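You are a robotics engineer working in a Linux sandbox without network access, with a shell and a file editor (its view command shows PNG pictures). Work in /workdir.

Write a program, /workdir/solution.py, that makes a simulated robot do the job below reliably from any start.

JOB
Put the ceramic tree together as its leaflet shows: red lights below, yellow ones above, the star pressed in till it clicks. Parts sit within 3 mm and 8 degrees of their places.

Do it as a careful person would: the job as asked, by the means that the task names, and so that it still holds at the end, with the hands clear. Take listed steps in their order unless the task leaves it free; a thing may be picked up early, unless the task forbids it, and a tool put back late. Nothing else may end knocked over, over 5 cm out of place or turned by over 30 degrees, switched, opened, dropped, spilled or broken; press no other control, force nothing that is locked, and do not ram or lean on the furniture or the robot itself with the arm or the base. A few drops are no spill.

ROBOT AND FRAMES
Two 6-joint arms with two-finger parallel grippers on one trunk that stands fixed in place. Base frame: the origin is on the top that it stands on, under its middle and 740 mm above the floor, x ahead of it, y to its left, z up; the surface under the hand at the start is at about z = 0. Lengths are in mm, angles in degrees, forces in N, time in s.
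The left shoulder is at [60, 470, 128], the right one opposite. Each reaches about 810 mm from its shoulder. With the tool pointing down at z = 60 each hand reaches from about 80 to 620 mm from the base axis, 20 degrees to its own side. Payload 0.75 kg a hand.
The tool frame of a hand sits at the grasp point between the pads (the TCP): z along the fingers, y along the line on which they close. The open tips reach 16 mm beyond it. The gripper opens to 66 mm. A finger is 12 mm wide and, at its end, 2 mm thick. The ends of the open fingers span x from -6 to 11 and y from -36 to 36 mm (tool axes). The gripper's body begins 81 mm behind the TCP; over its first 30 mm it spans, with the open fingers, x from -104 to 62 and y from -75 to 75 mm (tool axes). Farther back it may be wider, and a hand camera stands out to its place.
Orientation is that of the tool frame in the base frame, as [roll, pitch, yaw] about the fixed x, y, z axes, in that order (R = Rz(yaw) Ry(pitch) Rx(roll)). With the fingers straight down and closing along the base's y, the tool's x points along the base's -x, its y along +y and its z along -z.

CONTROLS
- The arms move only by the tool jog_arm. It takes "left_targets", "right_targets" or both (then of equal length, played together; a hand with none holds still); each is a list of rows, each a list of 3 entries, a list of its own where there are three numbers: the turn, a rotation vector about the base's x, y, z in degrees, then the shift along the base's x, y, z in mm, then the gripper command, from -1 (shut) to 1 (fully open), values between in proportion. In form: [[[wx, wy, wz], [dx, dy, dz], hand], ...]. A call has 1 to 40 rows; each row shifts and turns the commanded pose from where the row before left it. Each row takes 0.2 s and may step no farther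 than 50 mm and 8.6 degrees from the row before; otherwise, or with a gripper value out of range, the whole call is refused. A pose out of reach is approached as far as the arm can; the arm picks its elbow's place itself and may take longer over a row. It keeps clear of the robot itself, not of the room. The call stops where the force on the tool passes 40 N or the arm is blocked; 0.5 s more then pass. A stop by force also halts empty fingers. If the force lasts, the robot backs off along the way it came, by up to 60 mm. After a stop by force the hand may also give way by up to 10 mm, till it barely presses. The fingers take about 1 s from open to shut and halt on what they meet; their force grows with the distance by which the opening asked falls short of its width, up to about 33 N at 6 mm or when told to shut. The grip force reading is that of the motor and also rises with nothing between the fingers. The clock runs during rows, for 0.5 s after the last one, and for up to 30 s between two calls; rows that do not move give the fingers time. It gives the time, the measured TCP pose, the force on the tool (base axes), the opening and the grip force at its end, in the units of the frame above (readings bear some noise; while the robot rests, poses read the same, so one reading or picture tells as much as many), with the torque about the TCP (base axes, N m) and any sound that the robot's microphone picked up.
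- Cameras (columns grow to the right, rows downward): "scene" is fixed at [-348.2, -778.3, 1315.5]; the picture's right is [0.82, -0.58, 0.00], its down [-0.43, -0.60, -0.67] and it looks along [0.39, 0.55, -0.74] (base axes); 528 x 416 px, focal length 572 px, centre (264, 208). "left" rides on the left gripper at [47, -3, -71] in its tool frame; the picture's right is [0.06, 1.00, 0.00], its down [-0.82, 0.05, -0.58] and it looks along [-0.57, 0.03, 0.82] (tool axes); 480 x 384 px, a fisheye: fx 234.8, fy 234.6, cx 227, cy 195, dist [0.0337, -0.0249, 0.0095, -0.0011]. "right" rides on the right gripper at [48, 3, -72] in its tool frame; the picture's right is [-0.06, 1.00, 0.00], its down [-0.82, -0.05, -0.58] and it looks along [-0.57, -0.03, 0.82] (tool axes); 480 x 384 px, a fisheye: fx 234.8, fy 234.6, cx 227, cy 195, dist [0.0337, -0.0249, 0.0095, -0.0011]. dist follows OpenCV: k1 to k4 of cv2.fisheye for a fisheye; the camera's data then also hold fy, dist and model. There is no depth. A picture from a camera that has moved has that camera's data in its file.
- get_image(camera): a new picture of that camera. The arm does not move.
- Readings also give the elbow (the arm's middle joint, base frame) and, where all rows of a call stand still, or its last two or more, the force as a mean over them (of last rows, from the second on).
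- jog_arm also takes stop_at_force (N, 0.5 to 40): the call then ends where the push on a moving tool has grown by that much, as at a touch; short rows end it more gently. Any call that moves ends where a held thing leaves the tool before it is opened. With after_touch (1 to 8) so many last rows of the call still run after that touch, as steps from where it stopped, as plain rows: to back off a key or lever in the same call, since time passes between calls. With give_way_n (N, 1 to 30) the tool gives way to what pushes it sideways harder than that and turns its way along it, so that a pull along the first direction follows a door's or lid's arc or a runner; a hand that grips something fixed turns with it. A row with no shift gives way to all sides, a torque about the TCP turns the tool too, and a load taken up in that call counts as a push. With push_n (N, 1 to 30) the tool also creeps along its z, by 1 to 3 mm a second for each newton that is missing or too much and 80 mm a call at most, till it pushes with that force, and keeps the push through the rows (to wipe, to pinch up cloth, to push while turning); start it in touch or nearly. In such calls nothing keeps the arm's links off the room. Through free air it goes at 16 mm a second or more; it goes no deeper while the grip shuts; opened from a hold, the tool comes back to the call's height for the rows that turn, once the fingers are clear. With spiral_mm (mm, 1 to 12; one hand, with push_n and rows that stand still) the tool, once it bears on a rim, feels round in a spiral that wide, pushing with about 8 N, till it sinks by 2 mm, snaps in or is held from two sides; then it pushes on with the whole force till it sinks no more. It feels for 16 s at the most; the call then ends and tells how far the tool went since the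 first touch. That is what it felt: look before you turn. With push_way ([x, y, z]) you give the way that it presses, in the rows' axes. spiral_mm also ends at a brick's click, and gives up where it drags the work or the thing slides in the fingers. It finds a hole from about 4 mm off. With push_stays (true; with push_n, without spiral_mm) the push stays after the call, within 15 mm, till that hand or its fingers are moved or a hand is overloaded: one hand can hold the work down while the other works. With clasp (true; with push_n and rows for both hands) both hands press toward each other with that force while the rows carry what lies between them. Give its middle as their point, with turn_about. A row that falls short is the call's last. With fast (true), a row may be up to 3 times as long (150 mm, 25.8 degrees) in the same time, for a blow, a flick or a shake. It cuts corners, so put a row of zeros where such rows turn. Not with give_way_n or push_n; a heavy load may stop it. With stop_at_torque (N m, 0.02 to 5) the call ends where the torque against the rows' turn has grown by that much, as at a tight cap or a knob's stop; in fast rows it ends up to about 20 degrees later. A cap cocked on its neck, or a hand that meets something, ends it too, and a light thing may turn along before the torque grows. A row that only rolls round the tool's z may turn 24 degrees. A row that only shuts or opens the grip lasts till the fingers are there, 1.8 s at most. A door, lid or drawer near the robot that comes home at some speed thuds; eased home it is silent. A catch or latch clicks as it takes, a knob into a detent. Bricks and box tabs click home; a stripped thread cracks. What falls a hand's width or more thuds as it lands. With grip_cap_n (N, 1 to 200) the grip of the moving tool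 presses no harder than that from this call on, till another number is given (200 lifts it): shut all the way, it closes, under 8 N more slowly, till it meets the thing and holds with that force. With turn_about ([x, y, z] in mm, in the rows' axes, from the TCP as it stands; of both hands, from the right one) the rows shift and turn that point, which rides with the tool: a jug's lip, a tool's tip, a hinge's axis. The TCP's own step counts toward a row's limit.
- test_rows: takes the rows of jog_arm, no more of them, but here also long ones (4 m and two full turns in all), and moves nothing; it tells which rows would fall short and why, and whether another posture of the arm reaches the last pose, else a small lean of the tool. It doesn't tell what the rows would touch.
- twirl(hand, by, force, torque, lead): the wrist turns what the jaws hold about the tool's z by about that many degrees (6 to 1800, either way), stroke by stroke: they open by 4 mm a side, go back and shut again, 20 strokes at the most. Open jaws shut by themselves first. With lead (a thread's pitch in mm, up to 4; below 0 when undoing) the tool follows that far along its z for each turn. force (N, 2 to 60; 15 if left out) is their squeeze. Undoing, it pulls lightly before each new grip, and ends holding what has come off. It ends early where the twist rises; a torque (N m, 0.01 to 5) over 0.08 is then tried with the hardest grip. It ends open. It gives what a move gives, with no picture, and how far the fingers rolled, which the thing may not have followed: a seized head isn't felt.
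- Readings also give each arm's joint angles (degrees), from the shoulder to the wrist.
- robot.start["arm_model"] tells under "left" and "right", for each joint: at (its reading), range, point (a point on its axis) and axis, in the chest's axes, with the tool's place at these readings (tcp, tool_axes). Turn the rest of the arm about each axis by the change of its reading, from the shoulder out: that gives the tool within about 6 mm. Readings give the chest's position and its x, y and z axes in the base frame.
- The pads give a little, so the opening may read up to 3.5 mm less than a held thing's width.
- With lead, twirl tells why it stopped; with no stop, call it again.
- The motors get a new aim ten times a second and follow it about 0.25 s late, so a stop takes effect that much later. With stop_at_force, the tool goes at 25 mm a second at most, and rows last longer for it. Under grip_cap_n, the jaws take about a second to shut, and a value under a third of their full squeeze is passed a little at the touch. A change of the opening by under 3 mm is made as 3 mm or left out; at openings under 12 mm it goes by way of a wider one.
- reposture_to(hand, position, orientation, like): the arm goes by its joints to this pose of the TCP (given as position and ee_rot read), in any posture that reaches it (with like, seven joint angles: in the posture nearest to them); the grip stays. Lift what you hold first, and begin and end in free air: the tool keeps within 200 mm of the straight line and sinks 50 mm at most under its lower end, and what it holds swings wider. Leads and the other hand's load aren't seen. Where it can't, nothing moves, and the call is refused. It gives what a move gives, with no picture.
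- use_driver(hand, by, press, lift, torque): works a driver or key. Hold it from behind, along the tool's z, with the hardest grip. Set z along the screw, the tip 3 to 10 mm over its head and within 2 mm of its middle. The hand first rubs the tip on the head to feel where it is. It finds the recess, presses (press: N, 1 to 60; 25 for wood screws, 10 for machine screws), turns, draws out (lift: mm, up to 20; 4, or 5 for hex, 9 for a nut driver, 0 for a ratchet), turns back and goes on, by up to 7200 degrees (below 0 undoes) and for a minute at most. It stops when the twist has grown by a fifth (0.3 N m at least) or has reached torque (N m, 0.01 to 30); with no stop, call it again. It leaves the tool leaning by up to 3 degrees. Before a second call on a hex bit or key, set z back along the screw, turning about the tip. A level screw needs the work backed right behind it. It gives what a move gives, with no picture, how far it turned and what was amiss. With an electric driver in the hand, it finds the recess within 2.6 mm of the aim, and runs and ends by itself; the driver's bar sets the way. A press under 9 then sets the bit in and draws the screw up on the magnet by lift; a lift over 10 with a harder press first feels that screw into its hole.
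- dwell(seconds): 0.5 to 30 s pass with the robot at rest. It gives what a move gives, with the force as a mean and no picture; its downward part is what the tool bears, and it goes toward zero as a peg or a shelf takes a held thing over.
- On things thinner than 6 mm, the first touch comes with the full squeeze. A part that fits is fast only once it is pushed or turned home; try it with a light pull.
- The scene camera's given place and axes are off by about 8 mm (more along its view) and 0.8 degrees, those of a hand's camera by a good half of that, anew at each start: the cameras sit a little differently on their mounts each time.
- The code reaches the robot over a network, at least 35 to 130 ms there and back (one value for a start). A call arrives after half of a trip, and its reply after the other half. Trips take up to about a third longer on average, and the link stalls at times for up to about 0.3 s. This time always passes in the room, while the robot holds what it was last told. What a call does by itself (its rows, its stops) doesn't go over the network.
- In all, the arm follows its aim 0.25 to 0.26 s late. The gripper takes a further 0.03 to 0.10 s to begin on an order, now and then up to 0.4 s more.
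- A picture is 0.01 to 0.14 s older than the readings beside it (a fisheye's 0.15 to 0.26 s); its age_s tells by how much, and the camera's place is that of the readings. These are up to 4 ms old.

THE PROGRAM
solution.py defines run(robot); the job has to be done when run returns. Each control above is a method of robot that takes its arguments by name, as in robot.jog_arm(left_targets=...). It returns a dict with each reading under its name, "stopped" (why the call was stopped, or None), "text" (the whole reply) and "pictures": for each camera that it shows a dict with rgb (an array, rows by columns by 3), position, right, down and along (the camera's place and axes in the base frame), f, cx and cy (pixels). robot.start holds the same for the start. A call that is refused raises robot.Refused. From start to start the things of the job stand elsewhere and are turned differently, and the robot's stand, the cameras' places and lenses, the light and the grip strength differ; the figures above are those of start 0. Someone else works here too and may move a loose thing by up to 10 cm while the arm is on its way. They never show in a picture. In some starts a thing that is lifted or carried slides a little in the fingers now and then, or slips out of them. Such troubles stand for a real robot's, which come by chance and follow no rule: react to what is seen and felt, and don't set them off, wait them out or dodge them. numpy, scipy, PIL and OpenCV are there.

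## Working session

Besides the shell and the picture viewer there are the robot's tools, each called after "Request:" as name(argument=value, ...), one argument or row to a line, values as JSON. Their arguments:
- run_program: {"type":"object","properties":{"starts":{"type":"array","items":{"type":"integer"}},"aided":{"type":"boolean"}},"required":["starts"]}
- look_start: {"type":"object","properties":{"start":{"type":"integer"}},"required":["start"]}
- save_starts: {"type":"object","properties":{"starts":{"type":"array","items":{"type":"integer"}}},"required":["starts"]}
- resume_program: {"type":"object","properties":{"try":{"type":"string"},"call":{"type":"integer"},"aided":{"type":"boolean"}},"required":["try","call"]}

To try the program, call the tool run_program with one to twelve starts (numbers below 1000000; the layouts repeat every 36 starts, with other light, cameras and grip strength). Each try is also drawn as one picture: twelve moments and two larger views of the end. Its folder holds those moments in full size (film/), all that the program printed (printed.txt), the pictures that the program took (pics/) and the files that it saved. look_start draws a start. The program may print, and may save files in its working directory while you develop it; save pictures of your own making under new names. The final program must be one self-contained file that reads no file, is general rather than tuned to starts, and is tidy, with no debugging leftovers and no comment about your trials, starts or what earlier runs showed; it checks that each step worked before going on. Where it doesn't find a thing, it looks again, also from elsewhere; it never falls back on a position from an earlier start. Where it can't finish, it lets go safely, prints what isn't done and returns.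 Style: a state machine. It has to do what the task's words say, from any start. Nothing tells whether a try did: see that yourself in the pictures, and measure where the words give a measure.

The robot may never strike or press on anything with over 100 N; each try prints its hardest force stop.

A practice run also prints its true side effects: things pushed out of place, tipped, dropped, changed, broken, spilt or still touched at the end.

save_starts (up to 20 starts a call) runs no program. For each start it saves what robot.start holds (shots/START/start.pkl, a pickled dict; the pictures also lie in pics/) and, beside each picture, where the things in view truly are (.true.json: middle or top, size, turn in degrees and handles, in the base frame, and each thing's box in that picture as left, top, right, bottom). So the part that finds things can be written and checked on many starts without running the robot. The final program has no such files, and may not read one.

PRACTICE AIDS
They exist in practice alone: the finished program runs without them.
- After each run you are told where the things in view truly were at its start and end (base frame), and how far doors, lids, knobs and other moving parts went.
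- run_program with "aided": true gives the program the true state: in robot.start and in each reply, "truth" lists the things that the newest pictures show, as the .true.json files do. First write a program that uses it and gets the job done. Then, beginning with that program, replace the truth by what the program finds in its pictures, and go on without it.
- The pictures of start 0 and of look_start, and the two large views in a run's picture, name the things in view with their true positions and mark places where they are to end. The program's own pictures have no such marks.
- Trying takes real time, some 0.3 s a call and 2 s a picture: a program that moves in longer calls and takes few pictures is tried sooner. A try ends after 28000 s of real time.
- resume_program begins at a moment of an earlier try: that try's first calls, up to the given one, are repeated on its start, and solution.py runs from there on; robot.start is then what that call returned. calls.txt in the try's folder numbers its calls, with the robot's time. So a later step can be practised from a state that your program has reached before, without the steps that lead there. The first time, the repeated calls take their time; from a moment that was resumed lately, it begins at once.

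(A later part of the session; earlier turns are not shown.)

View /workdir/tmp/a.png

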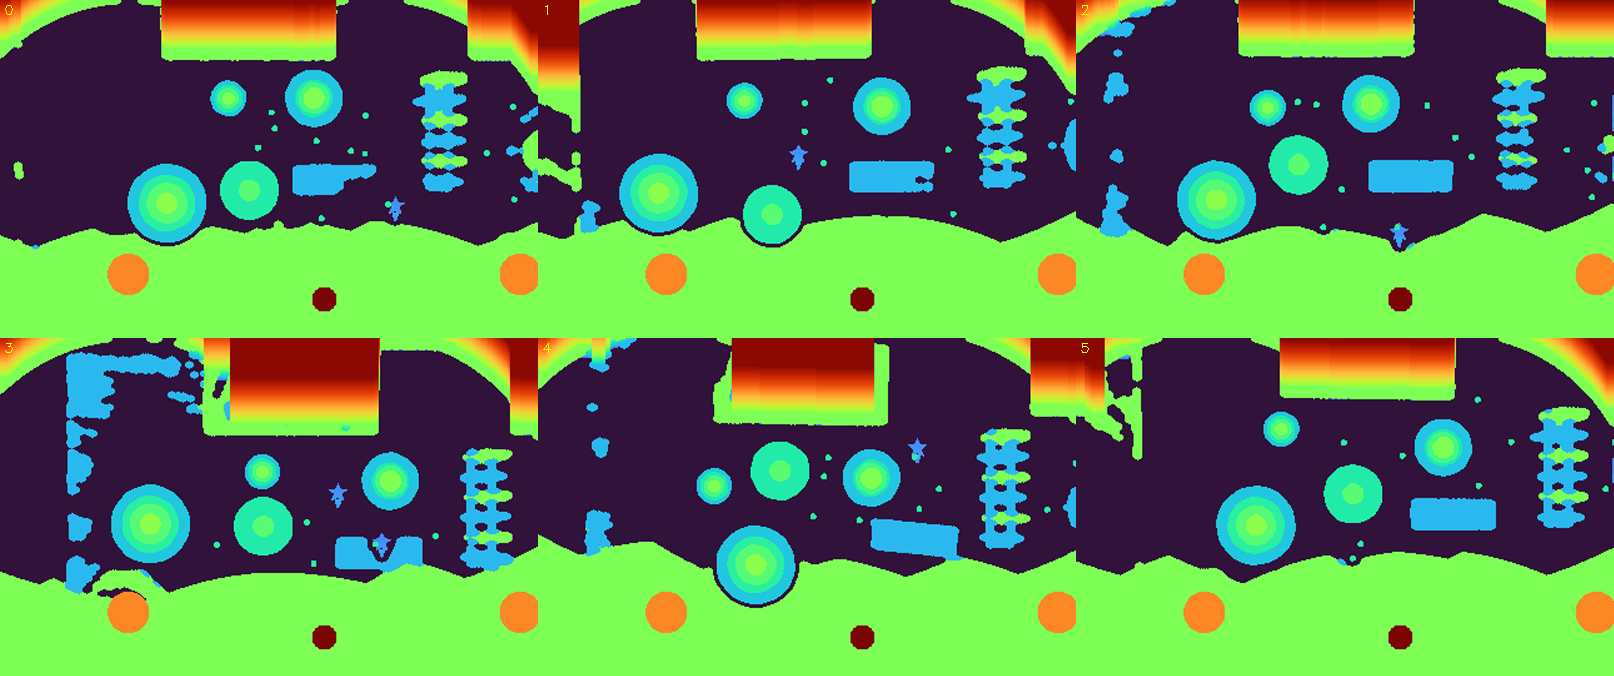

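```bash
cd /workdir; ls; wc -l src/*; cat src/a_geometry.py
```

```text
ba1.py
ba2.py
cal1.py
cal2.py
cal3.py
chain.py
data.py
dev.py
e1.py
e2.py
e3.py
e4.py
e5.py
e6.py
e7.py
e8.py
e9.py
fing1.py
geo1.py
geo2.py
geo3.py
kin.py
lib0.py
lib1.py
mk.sh
montage.py
off.py
pics
plot.py
runs
shots
solution.py
src
start0
summ.py
t1.py
t2.py
t3.py
t4.py
tmp
tools_view.py
vis0.py
  198 src/a_geometry.py
  133 src/b_shapes.py
  191 src/c_vision.py
  145 src/d_finding.py
  120 src/e_arm.py
   71 src/f_room.py
  858 total
"""Put the ceramic tree together: large tier, red lights, medium tier, yellow lights, small tier, star.

Lengths are in mm and angles in degrees. A pose is a 4 x 4 matrix in the base frame unless its
name says otherwise. A part's own frame has its origin under its middle and z along its axis.
"""
import itertools

import cv2
import numpy as np
from scipy.ndimage import gaussian_filter1d, median_filter
from scipy.spatial.transform import Rotation


# ---------------------------------------------------------------------------------- geometry

def turn(axis, degrees):
    """Pose, or array of poses, that turns about the axis 0, 1 or 2."""
    angle = np.radians(np.asarray(degrees, float))
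    i, j = (axis + 1) % 3, (axis + 2) % 3
    result = np.zeros(angle.shape + (4, 4))
    result[..., axis, axis] = result[..., 3, 3] = 1
    result[..., i, i] = result[..., j, j] = np.cos(angle)
    result[..., j, i] = np.sin(angle)
    result[..., i, j] = -np.sin(angle)
    return result


def shift(x=0.0, y=0.0, z=0.0):
    result = np.eye(4)
    result[:3, 3] = x, y, z
    return result


def nudge(step):
    """Pose, or array of poses, from a shift and a rotation vector."""
    step = np.asarray(step, float)
    result = np.zeros(step.shape[:-1] + (4, 4))
    result[..., :3, :3] = Rotation.from_rotvec(step[..., 3:], degrees=True).as_matrix()
    result[..., :3, 3], result[..., 3, 3] = step[..., :3], 1
    return result


def twist(pose):
    """Shift and rotation vector of a pose, or of an array of poses."""
    spin = Rotation.from_matrix(pose[..., :3, :3]).as_rotvec(degrees=True)
    return np.concatenate([pose[..., :3, 3], spin], -1)


inverse = np.linalg.inv


def carry(pose, points):
    """The points, given in the pose's frame, in the outer frame."""
    return np.asarray(points, float) @ np.swapaxes(pose[..., :3, :3], -1, -2) + (
        pose[:3, 3] if pose.ndim == 2 else pose[..., None, :3, 3])


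def length(vectors):
    return np.linalg.norm(vectors, axis=-1)


def unit(vectors):
    return vectors / (length(vectors)[..., None] + 1e-12)


def heading(vector):
    return np.degrees(np.arctan2(vector[1], vector[0]))


def lean(pose):
    """Angle between the pose's z and the vertical."""
    return np.degrees(np.arccos(np.clip(pose[2, 2], -1, 1)))


def wrap(angle, period=360.0):
    return (angle + period / 2) % period - period / 2


def ring(radius, z, count, first=0.0):
    angle = np.radians(first + np.arange(count) * 360 / count)
    return np.c_[radius * np.cos(angle), radius * np.sin(angle), np.full(count, float(z))]


def between(start, end, count):
    return np.linspace(np.asarray(start, float), np.asarray(end, float), count)


def upright(pose, z=None):
    """The pose stood plumb, with its heading kept."""
    x, y, height = pose[:3, 3]
    return shift(x, y, height if z is None else z) @ turn(2, heading(pose[:, 0]))


def hand_down(yaw, tilt=0.0):
    """Tool pointing down, its camera looking toward yaw; a tilt lowers the camera's side."""
    return turn(2, yaw) @ turn(1, 180 - np.asarray(tilt, float))


# -------------------------------------------------------------------------------- kinematics

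SHOULDERS = {"left": np.array([60.0, 470.0, 128.3]), "right": np.array([60.0, -470.0, 128.3])}
ELBOW_OFFSET, UPPER_ARM, FOREARM, HAND = 60.0, 300.0, 300.0, 200.0
JOINT_MIN = np.array([-150, -60, 24, -125, 14, -168])
JOINT_MAX = np.array([150, 67, 168, 125, 120, 168])


def links(side, joints):
    """Poses of the elbow, the wrist and the tool for one or many sets of joint angles."""
    q = np.moveaxis(np.asarray(joints, float), -1, 0)
    elbow = shift(*SHOULDERS[side]) @ turn(2, q[0]) @ turn(1, q[1]) @ shift(ELBOW_OFFSET, 0, UPPER_ARM)
    wrist = elbow @ turn(1, q[2]) @ shift(z=FOREARM)
    return elbow, wrist, wrist @ turn(2, q[3]) @ turn(1, q[4]) @ turn(2, q[5]) @ shift(z=HAND)


def forward(side, joints):
    return links(side, joints)[2]


def backward(side, tool):
    """Joint angles, elbow up, for one or many tool poses; NaN where out of reach."""
    x, y, z = np.moveaxis(tool[..., :3, 3] - HAND * tool[..., :3, 2] - SHOULDERS[side], -1, 0)
    upper, bend = np.hypot(ELBOW_OFFSET, UPPER_ARM), np.arctan2(ELBOW_OFFSET, UPPER_ARM)
    cosine = (x * x + y * y + z * z - upper ** 2 - FOREARM ** 2) / (2 * upper * FOREARM)
    fold = np.arccos(np.where(np.abs(cosine) <= 1, cosine, np.nan))
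    rise = np.arctan2(np.hypot(x, y), z) - np.arctan2(FOREARM * np.sin(fold), upper + FOREARM * np.cos(fold))
    q1, q2, q3 = np.degrees([np.arctan2(y, x), rise - bend, fold + bend])
    rest = turn(1, -q2 - q3) @ turn(2, -q1) @ tool
    wrist = np.degrees([np.arctan2(rest[..., 1, 2], rest[..., 0, 2]),
                        np.arccos(np.clip(rest[..., 2, 2], -1, 1)),
                        np.arctan2(rest[..., 2, 1], -rest[..., 2, 0])])
    return np.stack([q1, q2, q3, *wrist], -1)


def within_limits(joints):
    return ((joints >= JOINT_MIN) & (joints <= JOINT_MAX)).all(-1)


class Calibration:
    """How far each arm's shoulder (five values), joints (six) and fingers (five) lie from their readings.

    It is learnt from sightings of landmarks: parts that stand plumb at a known height.
    """

    SPREAD = np.array([5, 2, 1, 0.2, 0.4, 0.7, 0.5, 0.5, 2.2, 2.0, 2.5, 0.35, 0.25, 0.4, 0.07, 0.07])
    SIGHTING_FLOOR = np.diag(np.square([0.15, 0.15, 0.25, 0.1, 0.1, 0.1]))

    def __init__(self):
        self.errors = {side: np.zeros(len(self.SPREAD)) for side in SHOULDERS}
        self.sightings = {side: [] for side in SHOULDERS}
        self.landmarks = []

    @staticmethod
    def end_errors(side, errors):
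        shoulder = shift(*SHOULDERS[side]) @ nudge(np.r_[errors[:5], 0]) @ shift(*-SHOULDERS[side])
        return shoulder, nudge(np.r_[errors[11:], 0])

    def tool_at(self, side, joints, errors=None):
        errors = self.errors[side] if errors is None else errors
        shoulder, fingers = self.end_errors(side, errors)
        return shoulder @ forward(side, joints + errors[5:11]) @ fingers

    def joints_for(self, side, tool):
        shoulder, fingers = self.end_errors(side, self.errors[side])
        return backward(side, inverse(shoulder) @ tool @ inverse(fingers)) - self.errors[side][5:11]

    def add_landmark(self, pose):
        self.landmarks.append(pose)
        return len(self.landmarks) - 1

    def add_sighting(self, side, joints, landmark, in_tool, information):
        weight = np.linalg.cholesky(inverse(inverse(information + 1e-4 * np.eye(6)) + self.SIGHTING_FLOOR)).T
        self.sightings[side].append((joints, landmark, inverse(in_tool), weight))

    def solve(self):
        count = len(self.SPREAD)
        seen = {side: [np.array(column) for column in zip(*rows)] for side, rows in self.sightings.items() if rows}

        def unpack(x):
            moves = np.zeros((len(self.landmarks), 6))
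            moves[:, [0, 1, 5]] = x[2 * count:].reshape(-1, 3)
            return dict(zip(SHOULDERS, x[:2 * count].reshape(2, -1))), np.array(self.landmarks) @ nudge(moves)

        def misfit(x):
            errors, landmarks = unpack(x)
            terms = [error / self.SPREAD for error in errors.values()] + [x[2 * count:] / 100]
            for side, (joints, index, tool_seen, weight) in seen.items():
                gap = twist(tool_seen @ inverse(self.tool_at(side, joints, errors[side])) @ landmarks[index])
                terms.append(weight @ gap[..., None])
            return np.concatenate([term.ravel() for term in terms])

        x = np.concatenate([*self.errors.values(), np.zeros(3 * len(self.landmarks))])
        for tolerance in (40, 8, 3):
            error = misfit(x)
            slopes = np.stack([misfit(x + 1e-3 * axis) - error for axis in np.eye(len(x))], 1) / 1e-3
            trust = np.r_[np.ones(len(x)), 1 / (1 + (error[len(x):] / tolerance) ** 2)]
            x = x - np.linalg.solve(slopes.T * trust @ slopes, slopes.T * trust @ error)
        self.errors, landmarks = unpack(x)
        self.landmarks = list(landmarks)
```

```bash
cd /workdir; cat src/b_shapes.py src/c_vision.py
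```

```text
# ------------------------------------------------------------------------------------ shapes
# Every shape tells which of its edges a camera at `eye` (in the shape's frame) can see, as
# points with tangents, and how such an edge looks in a picture.

TENON_WIDTH, TENON_HEIGHT, STEM_LENGTH = 34.0, 15.0, 10.0


def lathe(*profile):
    return np.concatenate([ring(radius, z, 32) for radius, z in profile])


class Scalloped:
    """A round ceramic part with scalloped rims, a top to hold it by and maybe four sockets.

    A rim is given by its phase in scallops, its radii near a tip and in a valley, and its height.
    The top is given by its radius and by the heights at which it begins and ends.
    """

    PLACES = np.array([0.09, 0.21, 0.35, 0.5, 0.65, 0.79, 0.91])

    def __init__(self, name, count, rims, top, sockets=np.zeros((0, 3)), white=False):
        self.name, self.count, self.rims, self.sockets = name, count, rims, sockets
        self.channel, self.look = ("white", "outward") if white else ("blue", "ridge")
        self.radius, self.height = rims[0][1] + 3, top[2]
        self.middle = np.array([0, 0, 0.4 * self.height])
        self.core = np.array([(valley, z) for _, _, valley, z in rims] + [(top[0], top[1]), (top[0], top[2])])
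        outline = np.r_[[(self.radius - 2, 0), (self.radius, rims[0][3])], self.core[1:] + [3, 0]]
        self.pieces = [lathe(lower, upper) for lower, upper in zip(outline, outline[1:])]
        self.profile = np.array([1, 0.71, 0.24, 0] if white else [1, 0.61, 0.18, 0])
        loops = [self.rim_points(*rim) for rim in rims]
        self.points = np.concatenate(loops)
        self.tangents = np.concatenate([-unit(np.gradient(loop.reshape(count, -1, 3), axis=1)).reshape(-1, 3)
                                        for loop in loops])

    def rim_points(self, phase, tip, valley, z):
        radius = np.tile(valley + (tip - valley) * np.r_[self.profile, self.profile[2::-1]], self.count)
        angle = 2 * np.pi * (np.arange(self.count)[:, None] + self.PLACES + phase).ravel() / self.count
        return np.c_[radius * np.cos(angle), radius * np.sin(angle), np.full(len(angle), float(z))]

    def edges(self, eye):
        sight = self.points[:, None] + unit(eye - self.points)[:, None] * np.arange(5, 80, 2.0)[:, None]
        solid = np.interp(sight[..., 2], self.core[:, 1], self.core[:, 0], left=0, right=0)
        hidden = length(sight[..., :2]) < solid + 2 * (sight[..., 2] > self.points[:, None, 2] + 10)
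        for socket in self.sockets:
            hidden |= (length(sight[..., :2] - socket[:2]) < 8.5) & (sight[..., 2] < socket[2] + 1)
        seen = ~hidden.any(1) | hidden.any(1).all()
        return self.points[seen], self.tangents[seen]


class Peg:
    """A small part on a stem, made of convex pieces and known by its silhouette."""

    channel = "warm"

    def __init__(self, name, colour, area, pieces, look, middle, lying, spacing):
        self.name, self.colour, self.area = name, colour, area
        self.pieces, self.look, self.spacing = pieces, look, spacing
        self.middle = np.array([0.0, 0.0, middle])
        self.lying = lying
        self.height = max(piece[:, 2].max() for piece in pieces)
        self.radius = max(piece[:, 0].max() for piece in pieces)

    def edges(self, eye):
        ahead = unit(self.middle - eye)
        right = unit(np.cross(ahead, np.eye(3)[np.abs(ahead).argmin()]))
        axes = np.c_[right, np.cross(ahead, right)] * length(self.middle - eye)

        def flat(points):
            return ((points - eye) @ axes / ((points - eye) @ ahead)[:, None]).astype(np.float32)

        hulls = [piece[cv2.convexHull(flat(piece), returnPoints=False).ravel()] for piece in self.pieces]
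        points, tangents = [], []
        for hull in hulls:
            loop = np.r_[hull, hull[:1]]
            run = np.r_[0, np.cumsum(length(np.diff(flat(loop), axis=0)))]
            at = np.arange(0, run[-1], self.spacing)
            behind, here, beyond = (np.stack([np.interp((at + step) % run[-1], run, c) for c in loop.T], -1)
                                    for step in (-0.8, 0, 0.8))
            keep = length(flat(beyond) - flat(behind)) > 1.45
            for other in hulls:
                if other is not hull:
                    corners = flat(other)
                    keep &= np.array([cv2.pointPolygonTest(corners, p, True) < -0.8 for p in flat(here).tolist()])
            points.append(here[keep])
            tangents.append(unit(beyond - behind)[keep])
        return np.concatenate(points), np.concatenate(tangents)


class Fingers:
    """The dark fingers as their own hand's camera sees them, in the tool's frame."""

    channel, look, middle = "red", "outward", np.zeros(3)
    LINES = np.array([[(-23.9, 6.29, -48.3), (-0.8, -0.05, 17.0)], [(0.8, 0.08, 15.9), (8.9, 0.25, 16.3)],
                      [(8.4, 2.04, 16.6), (18.4, 23.1, -32.7)], [(9.9, 6.86, -43.3), (6.9, 5.73, -28.6)],
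                      [(20.1, 7.93, -54.0), (12.7, 6.97, -46.0)], [(8.8, 7.85, -55.9), (20.4, 7.79, -56.0)]])
    COUNTS = (14, 4, 12, 4, 5, 6)

    def __init__(self, opening):
        self.lines = self.LINES + [0, opening / 2, 0]

    def edges(self, eye):
        points = np.concatenate([between(*line, n) for line, n in zip(self.lines, self.COUNTS)])
        tangents = np.repeat(unit(self.lines[:, 1] - self.lines[:, 0]), self.COUNTS, 0)
        return np.r_[points, points * [1, -1, 1]], np.r_[tangents, tangents * [-1, 1, -1]]


def star_points(radius, notch, thickness, height):
    """The five points of the star, each a convex piece."""
    kite = np.array([(0, 0), (notch, -36), (radius, 0), (notch, 36)])
    pieces = []
    for angle in range(0, 360, 72):
        direction = np.radians(kite[:, 1] + angle)
        face = np.c_[kite[:, 0] * np.sin(direction), np.zeros(4), height + kite[:, 0] * np.cos(direction)]
        pieces.append(np.r_[face + [0, thickness / 2, 0], face - [0, thickness / 2, 0]])
    return pieces


STEM = lathe((1.2, 0), (2.45, 1.5), (2.45, STEM_LENGTH + 0.5))
BULB = lathe((5.45, 10), (5.6, 17), (5.85, 22), (5.25, 26), (3.4, 32), (0.6, 38.2))

BASE = Scalloped("base", 16, [(0, 66.5, 63.9, 8.6)], (21, 36, 51), white=True)
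LARGE = Scalloped("large tier", 12, [(0, 90.5, 82.5, 8.85), (0.5, 70.1, 63.85, 21.4), (0, 48.5, 44.65, 38.5)],
                  (21, 50, 65), sockets=ring(79.1, 26.8, 4))
MEDIUM = Scalloped("medium tier", 12, [(0.5, 64.7, 58.95, 7.4), (0, 44.05, 40.3, 20.7), (0.5, 35.4, 33.2, 35.65)],
                   (21, 46, 61), sockets=ring(53.3, 25.5, 4, 45))
SMALL = Scalloped("small tier", 8, [(0, 38.55, 35.5, 8.2), (0.5, 32.0, 29.35, 21.2), (0, 21.95, 20.65, 36.0)],
                  (10, 48, 60), sockets=np.array([[0, 0, 59.4]]))
RED, YELLOW = (Peg(colour + " light", colour, (55, 400), [BULB, STEM], "outward", 21, shift(z=5.6) @ turn(1, 89), 1.3)
               for colour in ("red", "yellow"))
STAR = Peg("star", "yellow", (400, 1200), [lathe((6.55, 10), (6.55, 18.2)), STEM] + star_points(22.5, 10.2, 6.5, 34.3), "either", 32,
           shift(z=8.4) @ turn(1, 94) @ turn(2, 90), 1.8)


# ------------------------------------------------------------------------------------ vision

WOOD = np.array([1.0, 0.79, 0.58])


def sample(image, pixels):
    flat = np.asarray(pixels, np.float32).reshape(-1, np.shape(pixels)[-2], 2)
    values = cv2.remap(image, flat[..., 0], flat[..., 1], cv2.INTER_LINEAR, borderMode=cv2.BORDER_REPLICATE)
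    return values.reshape(np.shape(pixels)[:-1] + image.shape[2:])


def blur(image, sigma):
    return cv2.GaussianBlur(image.astype(np.float32), (0, 0), sigma)


def grow(mask, pixels):
    disc = cv2.getStructuringElement(cv2.MORPH_ELLIPSE, (2 * abs(pixels) + 1,) * 2)
    return (cv2.dilate if pixels > 0 else cv2.erode)(mask.astype(np.uint8), disc) > 0


class Lens:
    """A hand camera's fisheye."""

    def __init__(self, picture):
        self.size = picture["rgb"].shape[:2]
        self.focal = np.array([picture["f"], picture["fy"]])
        self.centre = np.array([picture["cx"], picture["cy"]]) - 0.5
        self.terms = np.r_[picture["dist"][::-1], 1]
        self.pixels = np.stack(np.mgrid[:self.size[0], :self.size[1]][::-1], -1)
        self.dark_corners = length(self.pixels - self.centre) > 1.08 * picture["f"]

    def project(self, points):
        off_axis = length(points[..., :2]) + 1e-9
        angle = np.minimum(np.arctan2(off_axis, points[..., 2]), 1.5)
        scale = angle * np.polyval(self.terms, angle * angle) / off_axis
        return self.centre + self.focal * points[..., :2] * scale[..., None]

    def ray(self, pixels):
        flat = (np.asarray(pixels, float) - self.centre) / self.focal
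        angle = reach = length(flat) + 1e-9
        for _ in range(6):
            angle = reach / np.polyval(self.terms, angle * angle)
        return np.concatenate([flat * (np.sin(angle) / reach)[..., None], np.cos(angle)[..., None]], -1)

    def silhouette(self, shape, pose):
        """Mask of a shape whose pose is given in the camera's frame."""
        mask = np.zeros(self.size, np.uint8)
        for piece in shape.pieces:
            corners = np.round(self.project(carry(pose, piece)) * 8).astype(np.int32)
            cv2.fillConvexPoly(mask, cv2.convexHull(corners), 1, shift=3)
        return mask > 0

    def behind_fingers(self, mount, opening):
        """Mask of what the hand itself hides."""
        mask = self.dark_corners.astype(np.uint8)
        height, width = self.size
        mask[height - 45:] = 1
        lines = Fingers(opening).lines
        outline = np.concatenate([between(*line, 5) for line in lines[:3]])
        for mirror, border in ((1, width), (-1, 0)):
            edge = self.project(carry(inverse(mount), outline * [1, mirror, 1]))
            closing = [(border, edge[-1, 1] - 4), (border, height), (edge[0, 0], height)]
            cv2.fillPoly(mask, [np.round(np.r_[edge, closing]).astype(np.int32)], 1)
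        return mask > 0


class View:
    """A hand camera's picture, with the arm's state at that moment."""

    def __init__(self, arm, raw):
        self.arm, self.lens, self.joints, self.opening, self.raw = arm, arm.lens, arm.joints, arm.opening, raw
        self.develop()

    def develop(self):
        """Balance the colours, and mask the hand and its load."""
        arm = self.arm
        self.rgb = (self.raw * arm.white_balance).astype(np.float32)
        red, _, blue = np.moveaxis(self.rgb, -1, 0)
        self.channels = {"red": -red, "blue": blue.copy(), "warm": red - 1.7 * blue, "white": 1.7 * blue - red}
        self.mask = self.hand_mask = grow(self.lens.behind_fingers(arm.mount, self.opening), 2)
        if arm.load:
            load = self.lens.silhouette(arm.load.shape, inverse(arm.mount) @ arm.load.in_hand)
            self.mask = self.mask | grow(load, 3)

    @property
    def camera(self):
        return self.arm.tool_at(self.joints) @ self.arm.mount

    def project(self, points):
        return self.lens.project(carry(inverse(self.camera), points))

    def on_level(self, pixels, z):
        """Where the pixels' rays meet the level z."""
        camera = self.camera
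        rays = self.lens.ray(pixels) @ camera[:3, :3].T
        return camera[:3, 3] + rays * ((z - camera[2, 3]) / np.minimum(rays[..., 2], -0.05))[..., None]

    def shows(self, pixels, mask=None):
        inside = ((pixels > 4) & (pixels < np.array(self.lens.size[::-1]) - 5)).all(-1)
        hidden = (self.mask if mask is None else mask).astype(np.float32)
        return inside & (sample(hidden, pixels) < 0.1)

    def colour(self, name):
        """Mask of the pixels that have this colour."""
        red, green, blue = np.moveaxis(blur(self.rgb, 0.8) + 4, -1, 0)
        return ~self.mask & {
            "green": lambda: (green > 1.15 * red) & (green > 1.18 * blue),
            "white": lambda: (blue > 0.71 * red) & (green < 1.12 * red) & (red > 85),
            "wood": lambda: (blue < 0.71 * red) & (blue > 0.36 * red) & (green < red) & (green > 0.55 * red),
            "table": lambda: (blue < 0.68 * red) & (blue > 0.46 * red) & (green < 0.9 * red) & (green > 0.735 * red),
            "timber": lambda: (blue < 0.6 * red) & (blue > 0.3 * red) & (green < 0.735 * red),
            "red": lambda: (green < 0.52 * red) & (red > 55),
            "yellow": lambda: (blue < 0.5 * green) & (blue < 0.36 * red) & (green > 0.52 * red) & (red > 55),
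        }[name]()


def find_edges(view, shape, pixels, normals, reach):
    """How far along their normals the shape's edges lie from the pixels, and which were found."""
    steps = np.arange(-reach - 5, reach + 5.01, 0.5)
    along = normals[:, ::-1] * [1, -1]
    image = view.channels[shape.channel]
    profiles = np.mean([sample(image, (pixels + along * aside)[:, None] + normals[:, None] * steps[:, None])
                        for aside in (-0.8, 0, 0.8)], 0)
    if shape.look == "ridge":
        response = -9 * gaussian_filter1d(profiles, 3, axis=1, order=2)
    else:
        response = -2 * gaussian_filter1d(profiles, 1.6, axis=1, order=1)
        if shape.look == "either":
            response = np.abs(response)
    if shape.channel == "red":
        response = response * 75 / (25 - np.roll(profiles, 5, axis=1))
    before, here, after = response[:, :-2], response[:, 1:-1], response[:, 2:]
    steps = steps[1:-1]
    peaks = (here >= before) & (here > after) & (here > 6) & (np.abs(steps) <= reach)
    merit = np.where(peaks, here * np.exp(-(steps / reach / 1.3) ** 2), 0)
    best = np.arange(len(pixels)), merit.argmax(1)
    bend = np.minimum(before[best] - 2 * here[best] + after[best], -1e-6)
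    return steps[best[1]] + 0.25 * (before[best] - after[best]) / bend, peaks[best]


class Fit:
    """A shape fitted to the edges in one view or in several; the last one is the main view.

    `slack` says how far each of the guess's six coordinates, taken about the shape's middle, may be
    off. `quality` is the share of the edges in sight that were found where the fitted pose has
    them. A fit `in_hand` is made in the tool's frame, and looks at what the hand holds, too.
    """

    def __init__(self, views, shape, guess, slack, reaches=(6, 4, 2, 2), in_hand=False):
        views = views if isinstance(views, list) else [views]
        self.view, self.shape, self.in_hand = views[-1], shape, in_hand
        self.information = np.zeros((6, 6))
        cameras = [inverse(view.arm.mount if in_hand else view.camera) for view in views]
        start, back = guess @ shift(*shape.middle), shift(*-shape.middle)
        step, weights = np.zeros(6), np.diag(1 / np.square(slack, dtype=float))
        probes = 0.01 * np.eye(7, 6, -1)

        def errors(steps):
            return np.concatenate([
                ((view.lens.project(carry(camera @ start @ nudge(steps) @ back, points)) - targets) * normals).sum(-1)
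                for view, camera, (points, normals, targets) in zip(views, cameras, found)], -1)

        for reach in reaches:
            found = [self.measure(view, camera @ start @ nudge(step) @ back, reach) for view, camera in zip(views, cameras)]
            count = len(found[-1][0])
            if count < 10:
                break
            for _ in range(3):
                error, *probed = errors(step + probes)
                slopes = (probed - error) / 0.01
                trust = 1 / (1 + (error / (0.25 * reach)) ** 2) / (0.3 ** 2 * max(1, count / 20))
                self.information = slopes * trust @ slopes.T
                step = step - np.linalg.solve(self.information + weights, slopes * trust @ error + weights @ step)
        self.quality = (np.abs(errors(step)[-count:]) < 1.0).sum() / self.in_sight if count >= 10 else 0.0
        self.pose = start @ nudge(step) @ back
        self.in_camera = cameras[-1] @ self.pose

    def measure(self, view, pose, reach):
        """The shape's edge points that were found in the view, with their normals and their pixels."""
        points, tangents = self.shape.edges(inverse(pose)[:3, 3])
        pixels = view.lens.project(carry(pose, points))
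        along = unit(view.lens.project(carry(pose, points + 0.1 * tangents)) - pixels)
        normals = along[:, ::-1] * [1, -1]
        mask = view.lens.dark_corners if isinstance(self.shape, Fingers) else view.hand_mask if self.in_hand else view.mask
        shown = view.shows(pixels, mask)
        offsets, found = find_edges(view, self.shape, pixels, normals, reach)
        found &= shown
        self.in_sight, self.share_seen = shown.sum(), shown.mean()
        return points[found], normals[found], (pixels + normals * offsets[:, None])[found]
```

```bash
cd /workdir; cat src/d_finding.py src/e_arm.py src/f_room.py
```

```text
# ----------------------------------------------------------------------------- finding parts

CELL = 3.0
CELLS = np.stack(np.meshgrid(np.arange(-90, 720, CELL), np.arange(-510, 780, CELL), indexing="ij"), -1)


def from_above(view, z, *masks):
    """Which cells of the level z the view shows, and the masks laid out on these cells."""
    pixels = view.project(np.dstack([CELLS, np.full(CELLS.shape[:2], z)]))
    seen = view.shows(pixels)
    return [seen] + [seen & (sample(mask.astype(np.float32), pixels) > 0.5) for mask in masks]


def share_within(cells, inner, outer):
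    """For every cell, the share of set cells in a ring around it."""
    reach = int(outer / CELL)
    distance = CELL * np.hypot(*np.mgrid[-reach:reach + 1, -reach:reach + 1])
    kernel = ((distance >= inner) & (distance <= outer)).astype(np.float32)
    return cv2.filter2D(cells.astype(np.float32), -1, kernel / kernel.sum(), borderType=cv2.BORDER_CONSTANT)


def fit_any_scallop(view, shape, place, slack):
    """The best fit near this place, whichever way the scallops point."""
    fits = [Fit(view, shape, place @ turn(2, yaw), slack, (9, 6, 4, 2, 2))
            for yaw in np.arange(4) * 90 / shape.count]
    return max(fits, key=lambda fit: fit.quality)


def find_scalloped(view, shape, z=0.0):
    """Fit of the base or of a tier that stands at the height z somewhere in the view, or None."""
    colour = view.colour("white") if shape is BASE else grow(grow(view.colour("green"), 5), -4)
    seen, coloured = from_above(view, z + 12, colour)
    disc, halo = (0, 0.9 * shape.radius), (1.1 * shape.radius, 1.1 * shape.radius + 15)
    inside, outside = (share_within(coloured, *zone) / (share_within(seen, *zone) + 1e-3) for zone in (disc, halo))
    score = (inside - outside) * (share_within(seen, *disc) > 0.55)
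    for _ in range(3):
        if score.max() < 0.45:
            break
        peak = CELLS[np.unravel_index(score.argmax(), score.shape)]
        around = length(CELLS - peak) < shape.radius
        x, y = CELLS[around & (score > score.max() - 0.03)].mean(0)
        fit = fit_any_scallop(view, shape, shift(x, y, z), (8, 8, 12, 2, 2, 6))
        if fit.quality > 0.68:
            return fit
        score[around] = 0
    return None


def find_hole(view, place, reach):
    """Middle of the socket's dark hole in the plane of this pose and near it, and how clear it is (0 to 1)."""
    pitch, margin = 0.25, 16
    steps = pitch * np.arange(-int(reach / pitch) - margin, int(reach / pitch) + margin + 1)
    plane = np.dstack([*np.meshgrid(steps, steps, indexing="ij"), np.zeros((len(steps),) * 2)])
    pixels = view.project(carry(place, plane))
    seen = view.shows(pixels).astype(np.float32)
    shade = np.log(sample(view.rgb, pixels)[..., 1] + 30)
    distance = pitch * np.hypot(*np.mgrid[-margin:margin + 1, -margin:margin + 1])
    means, shares = [], []
    for inner, outer in ((0, 2.4), (2.8, 4.0)):
        kernel = np.clip((outer - distance) / pitch, 0, 1) * (distance >= inner)
        share, total = (cv2.matchTemplate(image, (kernel / kernel.sum()).astype(np.float32), cv2.TM_CCORR)
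                        for image in (seen, shade * seen))
        means.append(total / (share + 1e-6))
        shares.append(share)
    contrast = (means[1] - means[0]) * (np.minimum(*shares) > 0.8)
    crest = np.maximum(contrast - 0.85 * contrast.max(), 0) + 1e-12
    middle = (plane[margin:-margin, margin:-margin] * crest[..., None]).sum((0, 1)) / crest.sum()
    return carry(place, middle), contrast.max()


def tenon_contrast(view, pose):
    """How strongly the picture shows the base's square tenon at this pose."""
    across = np.arange(-3, 3.01, 0.5)
    side = np.dstack(np.broadcast_arrays(TENON_WIDTH / 2 + across[:, None], np.linspace(-12, 12, 13), BASE.height))
    contrasts = []
    for yaw in range(0, 360, 90):
        pixels = view.project(carry(pose @ turn(2, yaw), side))
        if view.shows(pixels).all():
            profile = np.median(np.diff(sample(view.rgb, pixels)[..., 2], axis=0), axis=1)
            contrasts.append(np.sqrt(np.abs(profile).sum()))
    return np.mean(contrasts) / 5 if len(contrasts) > 1 else 0.0


def squared_up(fit):
    """The fitted pose, turned by whole scallops till its x lies across a face of the tenon; None if unclear."""
    view, shape = fit.view, fit.shape
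    if shape is SMALL:
        return fit.pose
    poses = [fit.pose @ turn(2, yaw) for yaw in np.arange(0, 89, 360 / shape.count)]
    if shape is BASE:
        scores = [tenon_contrast(view, pose) for pose in poses]
    else:
        scores = [np.mean([find_hole(view, pose @ shift(*socket), 2)[1] for socket in shape.sockets]) for pose in poses]
    second, best = np.sort(scores)[-2:]
    return poses[np.argmax(scores)] if best > 1.4 * second + 0.05 else None


def centroid(mask):
    moments = cv2.moments(mask.astype(np.uint8), True)
    return np.array([moments["m10"], moments["m01"]]) / max(moments["m00"], 1)


def peg_blobs(view, shape):
    """Masks of the blobs on wood that have about this peg's colour and size, each with its place."""
    count, labels, stats, middles = cv2.connectedComponentsWithStats(view.colour(shape.colour).astype(np.uint8))
    wood = view.colour("wood")
    for label in range(1, count):
        place = view.on_level(middles[label], 7 if shape is STAR else 17)
        distance = length(place - view.camera[:3, 3])
        area = stats[label, cv2.CC_STAT_AREA] * (distance / view.lens.focal[0]) ** 2
        if distance < 560 and shape.area[0] < area < shape.area[1]:
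            blob = labels == label
            surround = grow(blob, 5) & ~grow(blob, 2)
            if wood[surround].mean() > 0.55:
                yield blob, place


def resting_slack(pose, along, up, tilt, yaw):
    """Slack in a pose's own axes, from that along the table, up from it, in tilt and in yaw."""
    vertical = np.abs(pose[2, :3]) > 0.7
    return np.r_[np.where(vertical, up, along), np.where(vertical, yaw, tilt)]


def resting_guesses(view, shape, blob, place):
    """The peg's resting poses, standing or lying, with the best match to the blob first."""
    rests = [turn(2, yaw) @ shape.lying for yaw in range(0, 360, 12)] + [np.eye(4)] * (shape is not STAR)
    camera, guesses = inverse(view.camera), []
    for rest in rests:
        middle = carry(rest, shape.middle)
        pose = shift(*(place - middle)[:2]) @ rest
        for _ in range(2):
            outline = view.lens.silhouette(shape, camera @ pose) & ~view.mask
            seen, drawn = view.on_level(np.array([[centroid(blob), centroid(outline)]]), middle[2])[0]
            pose = shift(*seen - drawn) @ pose
        guesses.append(((outline & blob).sum() / (outline | blob).sum(), pose))
    return [pose for _, pose in sorted(guesses, key=lambda guess: -guess[0])]


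def fit_peg(view, shape, blob, place):
    """The best fit of a resting peg to this blob."""
    fits = [Fit(view, shape, pose, resting_slack(pose, 3, 0.5, 0.5, 8), (7, 5, 3, 2))
            for pose in resting_guesses(view, shape, blob, place)[:8]]
    return max(fits, key=lambda fit: fit.quality)


# --------------------------------------------------------------------------------------- arm

class Trouble(Exception):
    """A step has not gone as planned."""


def read_pose(reply, side):
    pose = shift(*reply[side + "_position"])
    pose[:3, :3] = Rotation.from_euler("xyz", reply[side + "_ee_rot"], degrees=True).as_matrix()
    return pose


def paced(side, corners):
    """Joint angles, one set for each row, along the straight legs between these sets; slow at both ends."""
    dense = np.concatenate([between(a, b, 12) for a, b in zip(corners, corners[1:])])
    tools = forward(side, dense)
    strides = np.c_[length(np.diff(tools[:, :3, 3], axis=0)) / 30,
                    length(twist(tools[1:] @ inverse(tools[:-1]))[:, 3:]) / 6, np.abs(np.diff(dense, axis=0)) / 6]
    progress = np.r_[0, np.cumsum(strides.max(1) + 1e-9)]
    times = np.linspace(0, 1, int(1.6 * progress[-1]) + 2)[1:]
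    marks = progress[-1] * (times - 0.6 * np.sin(2 * np.pi * times) / (2 * np.pi))
    return np.stack([np.interp(marks, progress, angles) for angles in dense.T], -1)


class Arm:
    """One arm with its gripper and its camera."""

    PLAY = np.array([0.12, 0.45, 0.3, 0.14, 0.1, 0.1])  # how far each joint trails its command
    FULL_OPENING = 66.0

    def __init__(self, robot, side, calibration):
        self.robot, self.side, self.calibration = robot, side, calibration
        self.load, self.grip, self.play = None, 1.0, np.zeros(6)
        self.take_reading(robot.start)
        picture = robot.start["pictures"][side]
        camera = shift(*picture["position"])
        camera[:3, :3] = Rotation.from_matrix(np.c_[picture["right"], picture["down"], picture["along"]]).as_matrix()
        self.lens, self.white_balance = Lens(picture), np.ones(3)
        self.mount = inverse(read_pose(robot.start, side)) @ camera

    def take_reading(self, reply):
        self.reply = reply
        self.joints = backward(self.side, read_pose(reply, self.side))
        self.opening = reply[self.side + "_opening"]

    def tool_at(self, joints):
        return self.calibration.tool_at(self.side, joints)

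    def joints_for(self, tool):
        return self.calibration.joints_for(self.side, tool)

    @property
    def tool(self):
        return self.tool_at(self.joints)

    def look(self):
        return View(self, self.robot.get_image(camera=self.side)["pictures"][self.side]["rgb"])

    def adjust_camera(self, views):
        """Find the camera's true seat from the fingers in these views, and its colour cast from the table."""
        wood = np.concatenate([view.raw[:150][~view.mask[:150]] for view in views]) + 1.0
        wood = wood[wood[:, 0] > 60]
        blueness = wood[:, 2] / wood[:, 0]
        self.white_balance = 180 * WOOD / np.median(wood[blueness < np.percentile(blueness, 70)], 0)
        fits = [Fit(view, Fingers(view.opening), np.eye(4), (4, 4, 6, 0.4, 0.4, 0.4), (24, 16, 10, 6, 3, 2), True)
                for view in views]
        self.mount = inverse(max(fits, key=lambda fit: fit.quality).in_camera)
        for view in views:
            view.develop()

    def still(self, count):
        return [[[0, 0, 0], [0, 0, 0], self.grip]] * count

    def jog(self, rows, **options):
        self.take_reading(self.robot.jog_arm(**{self.side + "_targets": rows}, **options))
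        return self.reply

    def set_opening(self, width):
        self.grip = float(np.clip(2 * width / self.FULL_OPENING - 1, -1, 1))
        self.jog(self.still(3))

    def follow(self, path):
        """Move through these joint angles, one set for each row, making up for the joints' play."""
        start, play, rows = self.joints, self.play, []
        command = forward(self.side, start + play)
        for joints, step in zip(path, np.diff(np.r_[[start], path], axis=0)):
            play = np.where(np.abs(step) > 0.04, np.sign(step) * self.PLAY, play)
            aim = forward(self.side, joints + play)
            spin, move = twist(aim @ inverse(command))[3:].round(1), (aim - command)[:3, 3].round(1)
            rows.append([spin.tolist(), move.tolist(), self.grip])
            command = np.c_[(nudge(np.r_[0, 0, 0, spin]) @ command)[:, :3], command[:, 3] + np.r_[move, 0]]
        rows += self.still(2)
        for first in range(0, len(rows), 40):
            stopped = self.jog(rows[first:first + 40])["stopped"]
            if stopped:
                self.play = np.zeros(6)
                raise Trouble(f"the {self.side} arm stopped: {stopped}")
        trailing = np.clip(np.nan_to_num(backward(self.side, command) - self.joints), -self.PLAY, self.PLAY)
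        self.play = np.where(np.abs(self.joints - start) > 3, play, trailing)

    def slide(self, tool):
        """Move the tool straight to this pose."""
        start = self.tool
        gap = twist(inverse(start) @ tool)
        corners = self.joints_for(start @ nudge(between(np.zeros(6), gap, 2 + int(length(gap[:3]) / 15))))
        if np.isnan(corners).any():
            raise Trouble(f"the {self.side} arm cannot reach that far")
        self.follow(paced(self.side, corners))

    def settle(self, tool, point=np.zeros(3), across=0.6, up=1.2, tries=6):
        """Slide to the pose and correct till this point of the tool is that near to its place."""
        for _ in range(tries):
            self.slide(tool)
            error = carry(self.tool, point) - carry(tool, point)
            if length(error[:2]) < across and abs(error[2]) < up:
                return
        if length(error) > 3 + across + up:
            raise Trouble(f"the {self.side} arm falls short by {length(error):.0f} mm")


# -------------------------------------------------------------------------------------- room

FINGERTIPS = np.array([4.5, 0.0, 16.0])  # the middle between the fingertips, in the tool's frame


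class Part:
    """A part of the tree, and what is known about it."""

    def __init__(self, shape, pose):
        self.shape, self.pose = shape, pose
        self.in_hand = None  # its pose in the tool's frame while it is held
        self.landmark = None  # its number in the calibration while it is not moved
        self.squared = False  # whether its pose tells which way its tenon faces
        self.mounted = shape is BASE

    @property
    def middle(self):
        return carry(self.pose, self.shape.middle)


def cell_of(points):
    index = np.round((points[..., :2] - CELLS[0, 0]) / CELL).astype(int)
    return np.clip(index, 0, np.array(CELLS.shape[:2]) - 1)


def footprint(points):
    cells = np.zeros(CELLS.shape[:2], np.uint8)
    return cv2.fillConvexPoly(cells, cv2.convexHull(cell_of(points)[:, ::-1].astype(np.int32)), 1) > 0


class Room:
    """The parts, and the heights of everything else around them."""

    TIMBER_HEIGHT, CLUTTER_HEIGHT, LEAFLET_SLOPE, LEAFLET_HEIGHT = 18, 60, 2.0, 280

    def __init__(self):
        self.parts = []
        self.bare, self.timber = np.zeros((2,) + CELLS.shape[:2], bool)

    def part(self, shape):
        return next((part for part in self.parts if part.shape is shape), None)

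    def note_table(self, view):
        near = length(CELLS - view.camera[:2, 3]) < 1.3 * view.camera[2, 3]
        _, table, timber = from_above(view, 0, grow(view.colour("table"), -1), view.colour("timber"))
        self.bare |= near & grow(grow(table, -2), 2)
        self.timber |= near & timber

    def heights(self, without=None):
        """For every cell, the height of what stands on it."""
        x, y = np.moveaxis(CELLS, -1, 0)
        standing = [part for part in self.parts if part.in_hand is None]
        free = self.bare.copy()
        for part in standing:
            outline = footprint(carry(part.pose, np.concatenate(part.shape.pieces)))
            free |= grow(outline, 4 if isinstance(part.shape, Peg) else 3)
        free = grow(grow(free, 3), -3)
        heights = np.where(free, 0, np.where(grow(self.timber, 3), self.TIMBER_HEIGHT, self.CLUTTER_HEIGHT))
        far_edge = median_filter(np.where(free, x, 470).max(0), 21)
        heights = np.maximum(heights, np.minimum(self.LEAFLET_SLOPE * (x - far_edge), self.LEAFLET_HEIGHT))
        left_edge = np.median(np.where(free, y, 615).max(1)[(x[:, 0] > 150) & (x[:, 0] < 400)])
        heights[(y > left_edge + 10) | (length(CELLS) < 30)] = 1000
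        for shoulder in SHOULDERS.values():
            heights[length(CELLS - shoulder[:2]) < 50] = 160
        for part in standing:
            for piece in part.shape.pieces if part is not without else []:
                corners = carry(part.pose, piece)
                heights = np.maximum(heights, footprint(corners) * corners[:, 2].max())
        return heights.astype(np.float32)
```

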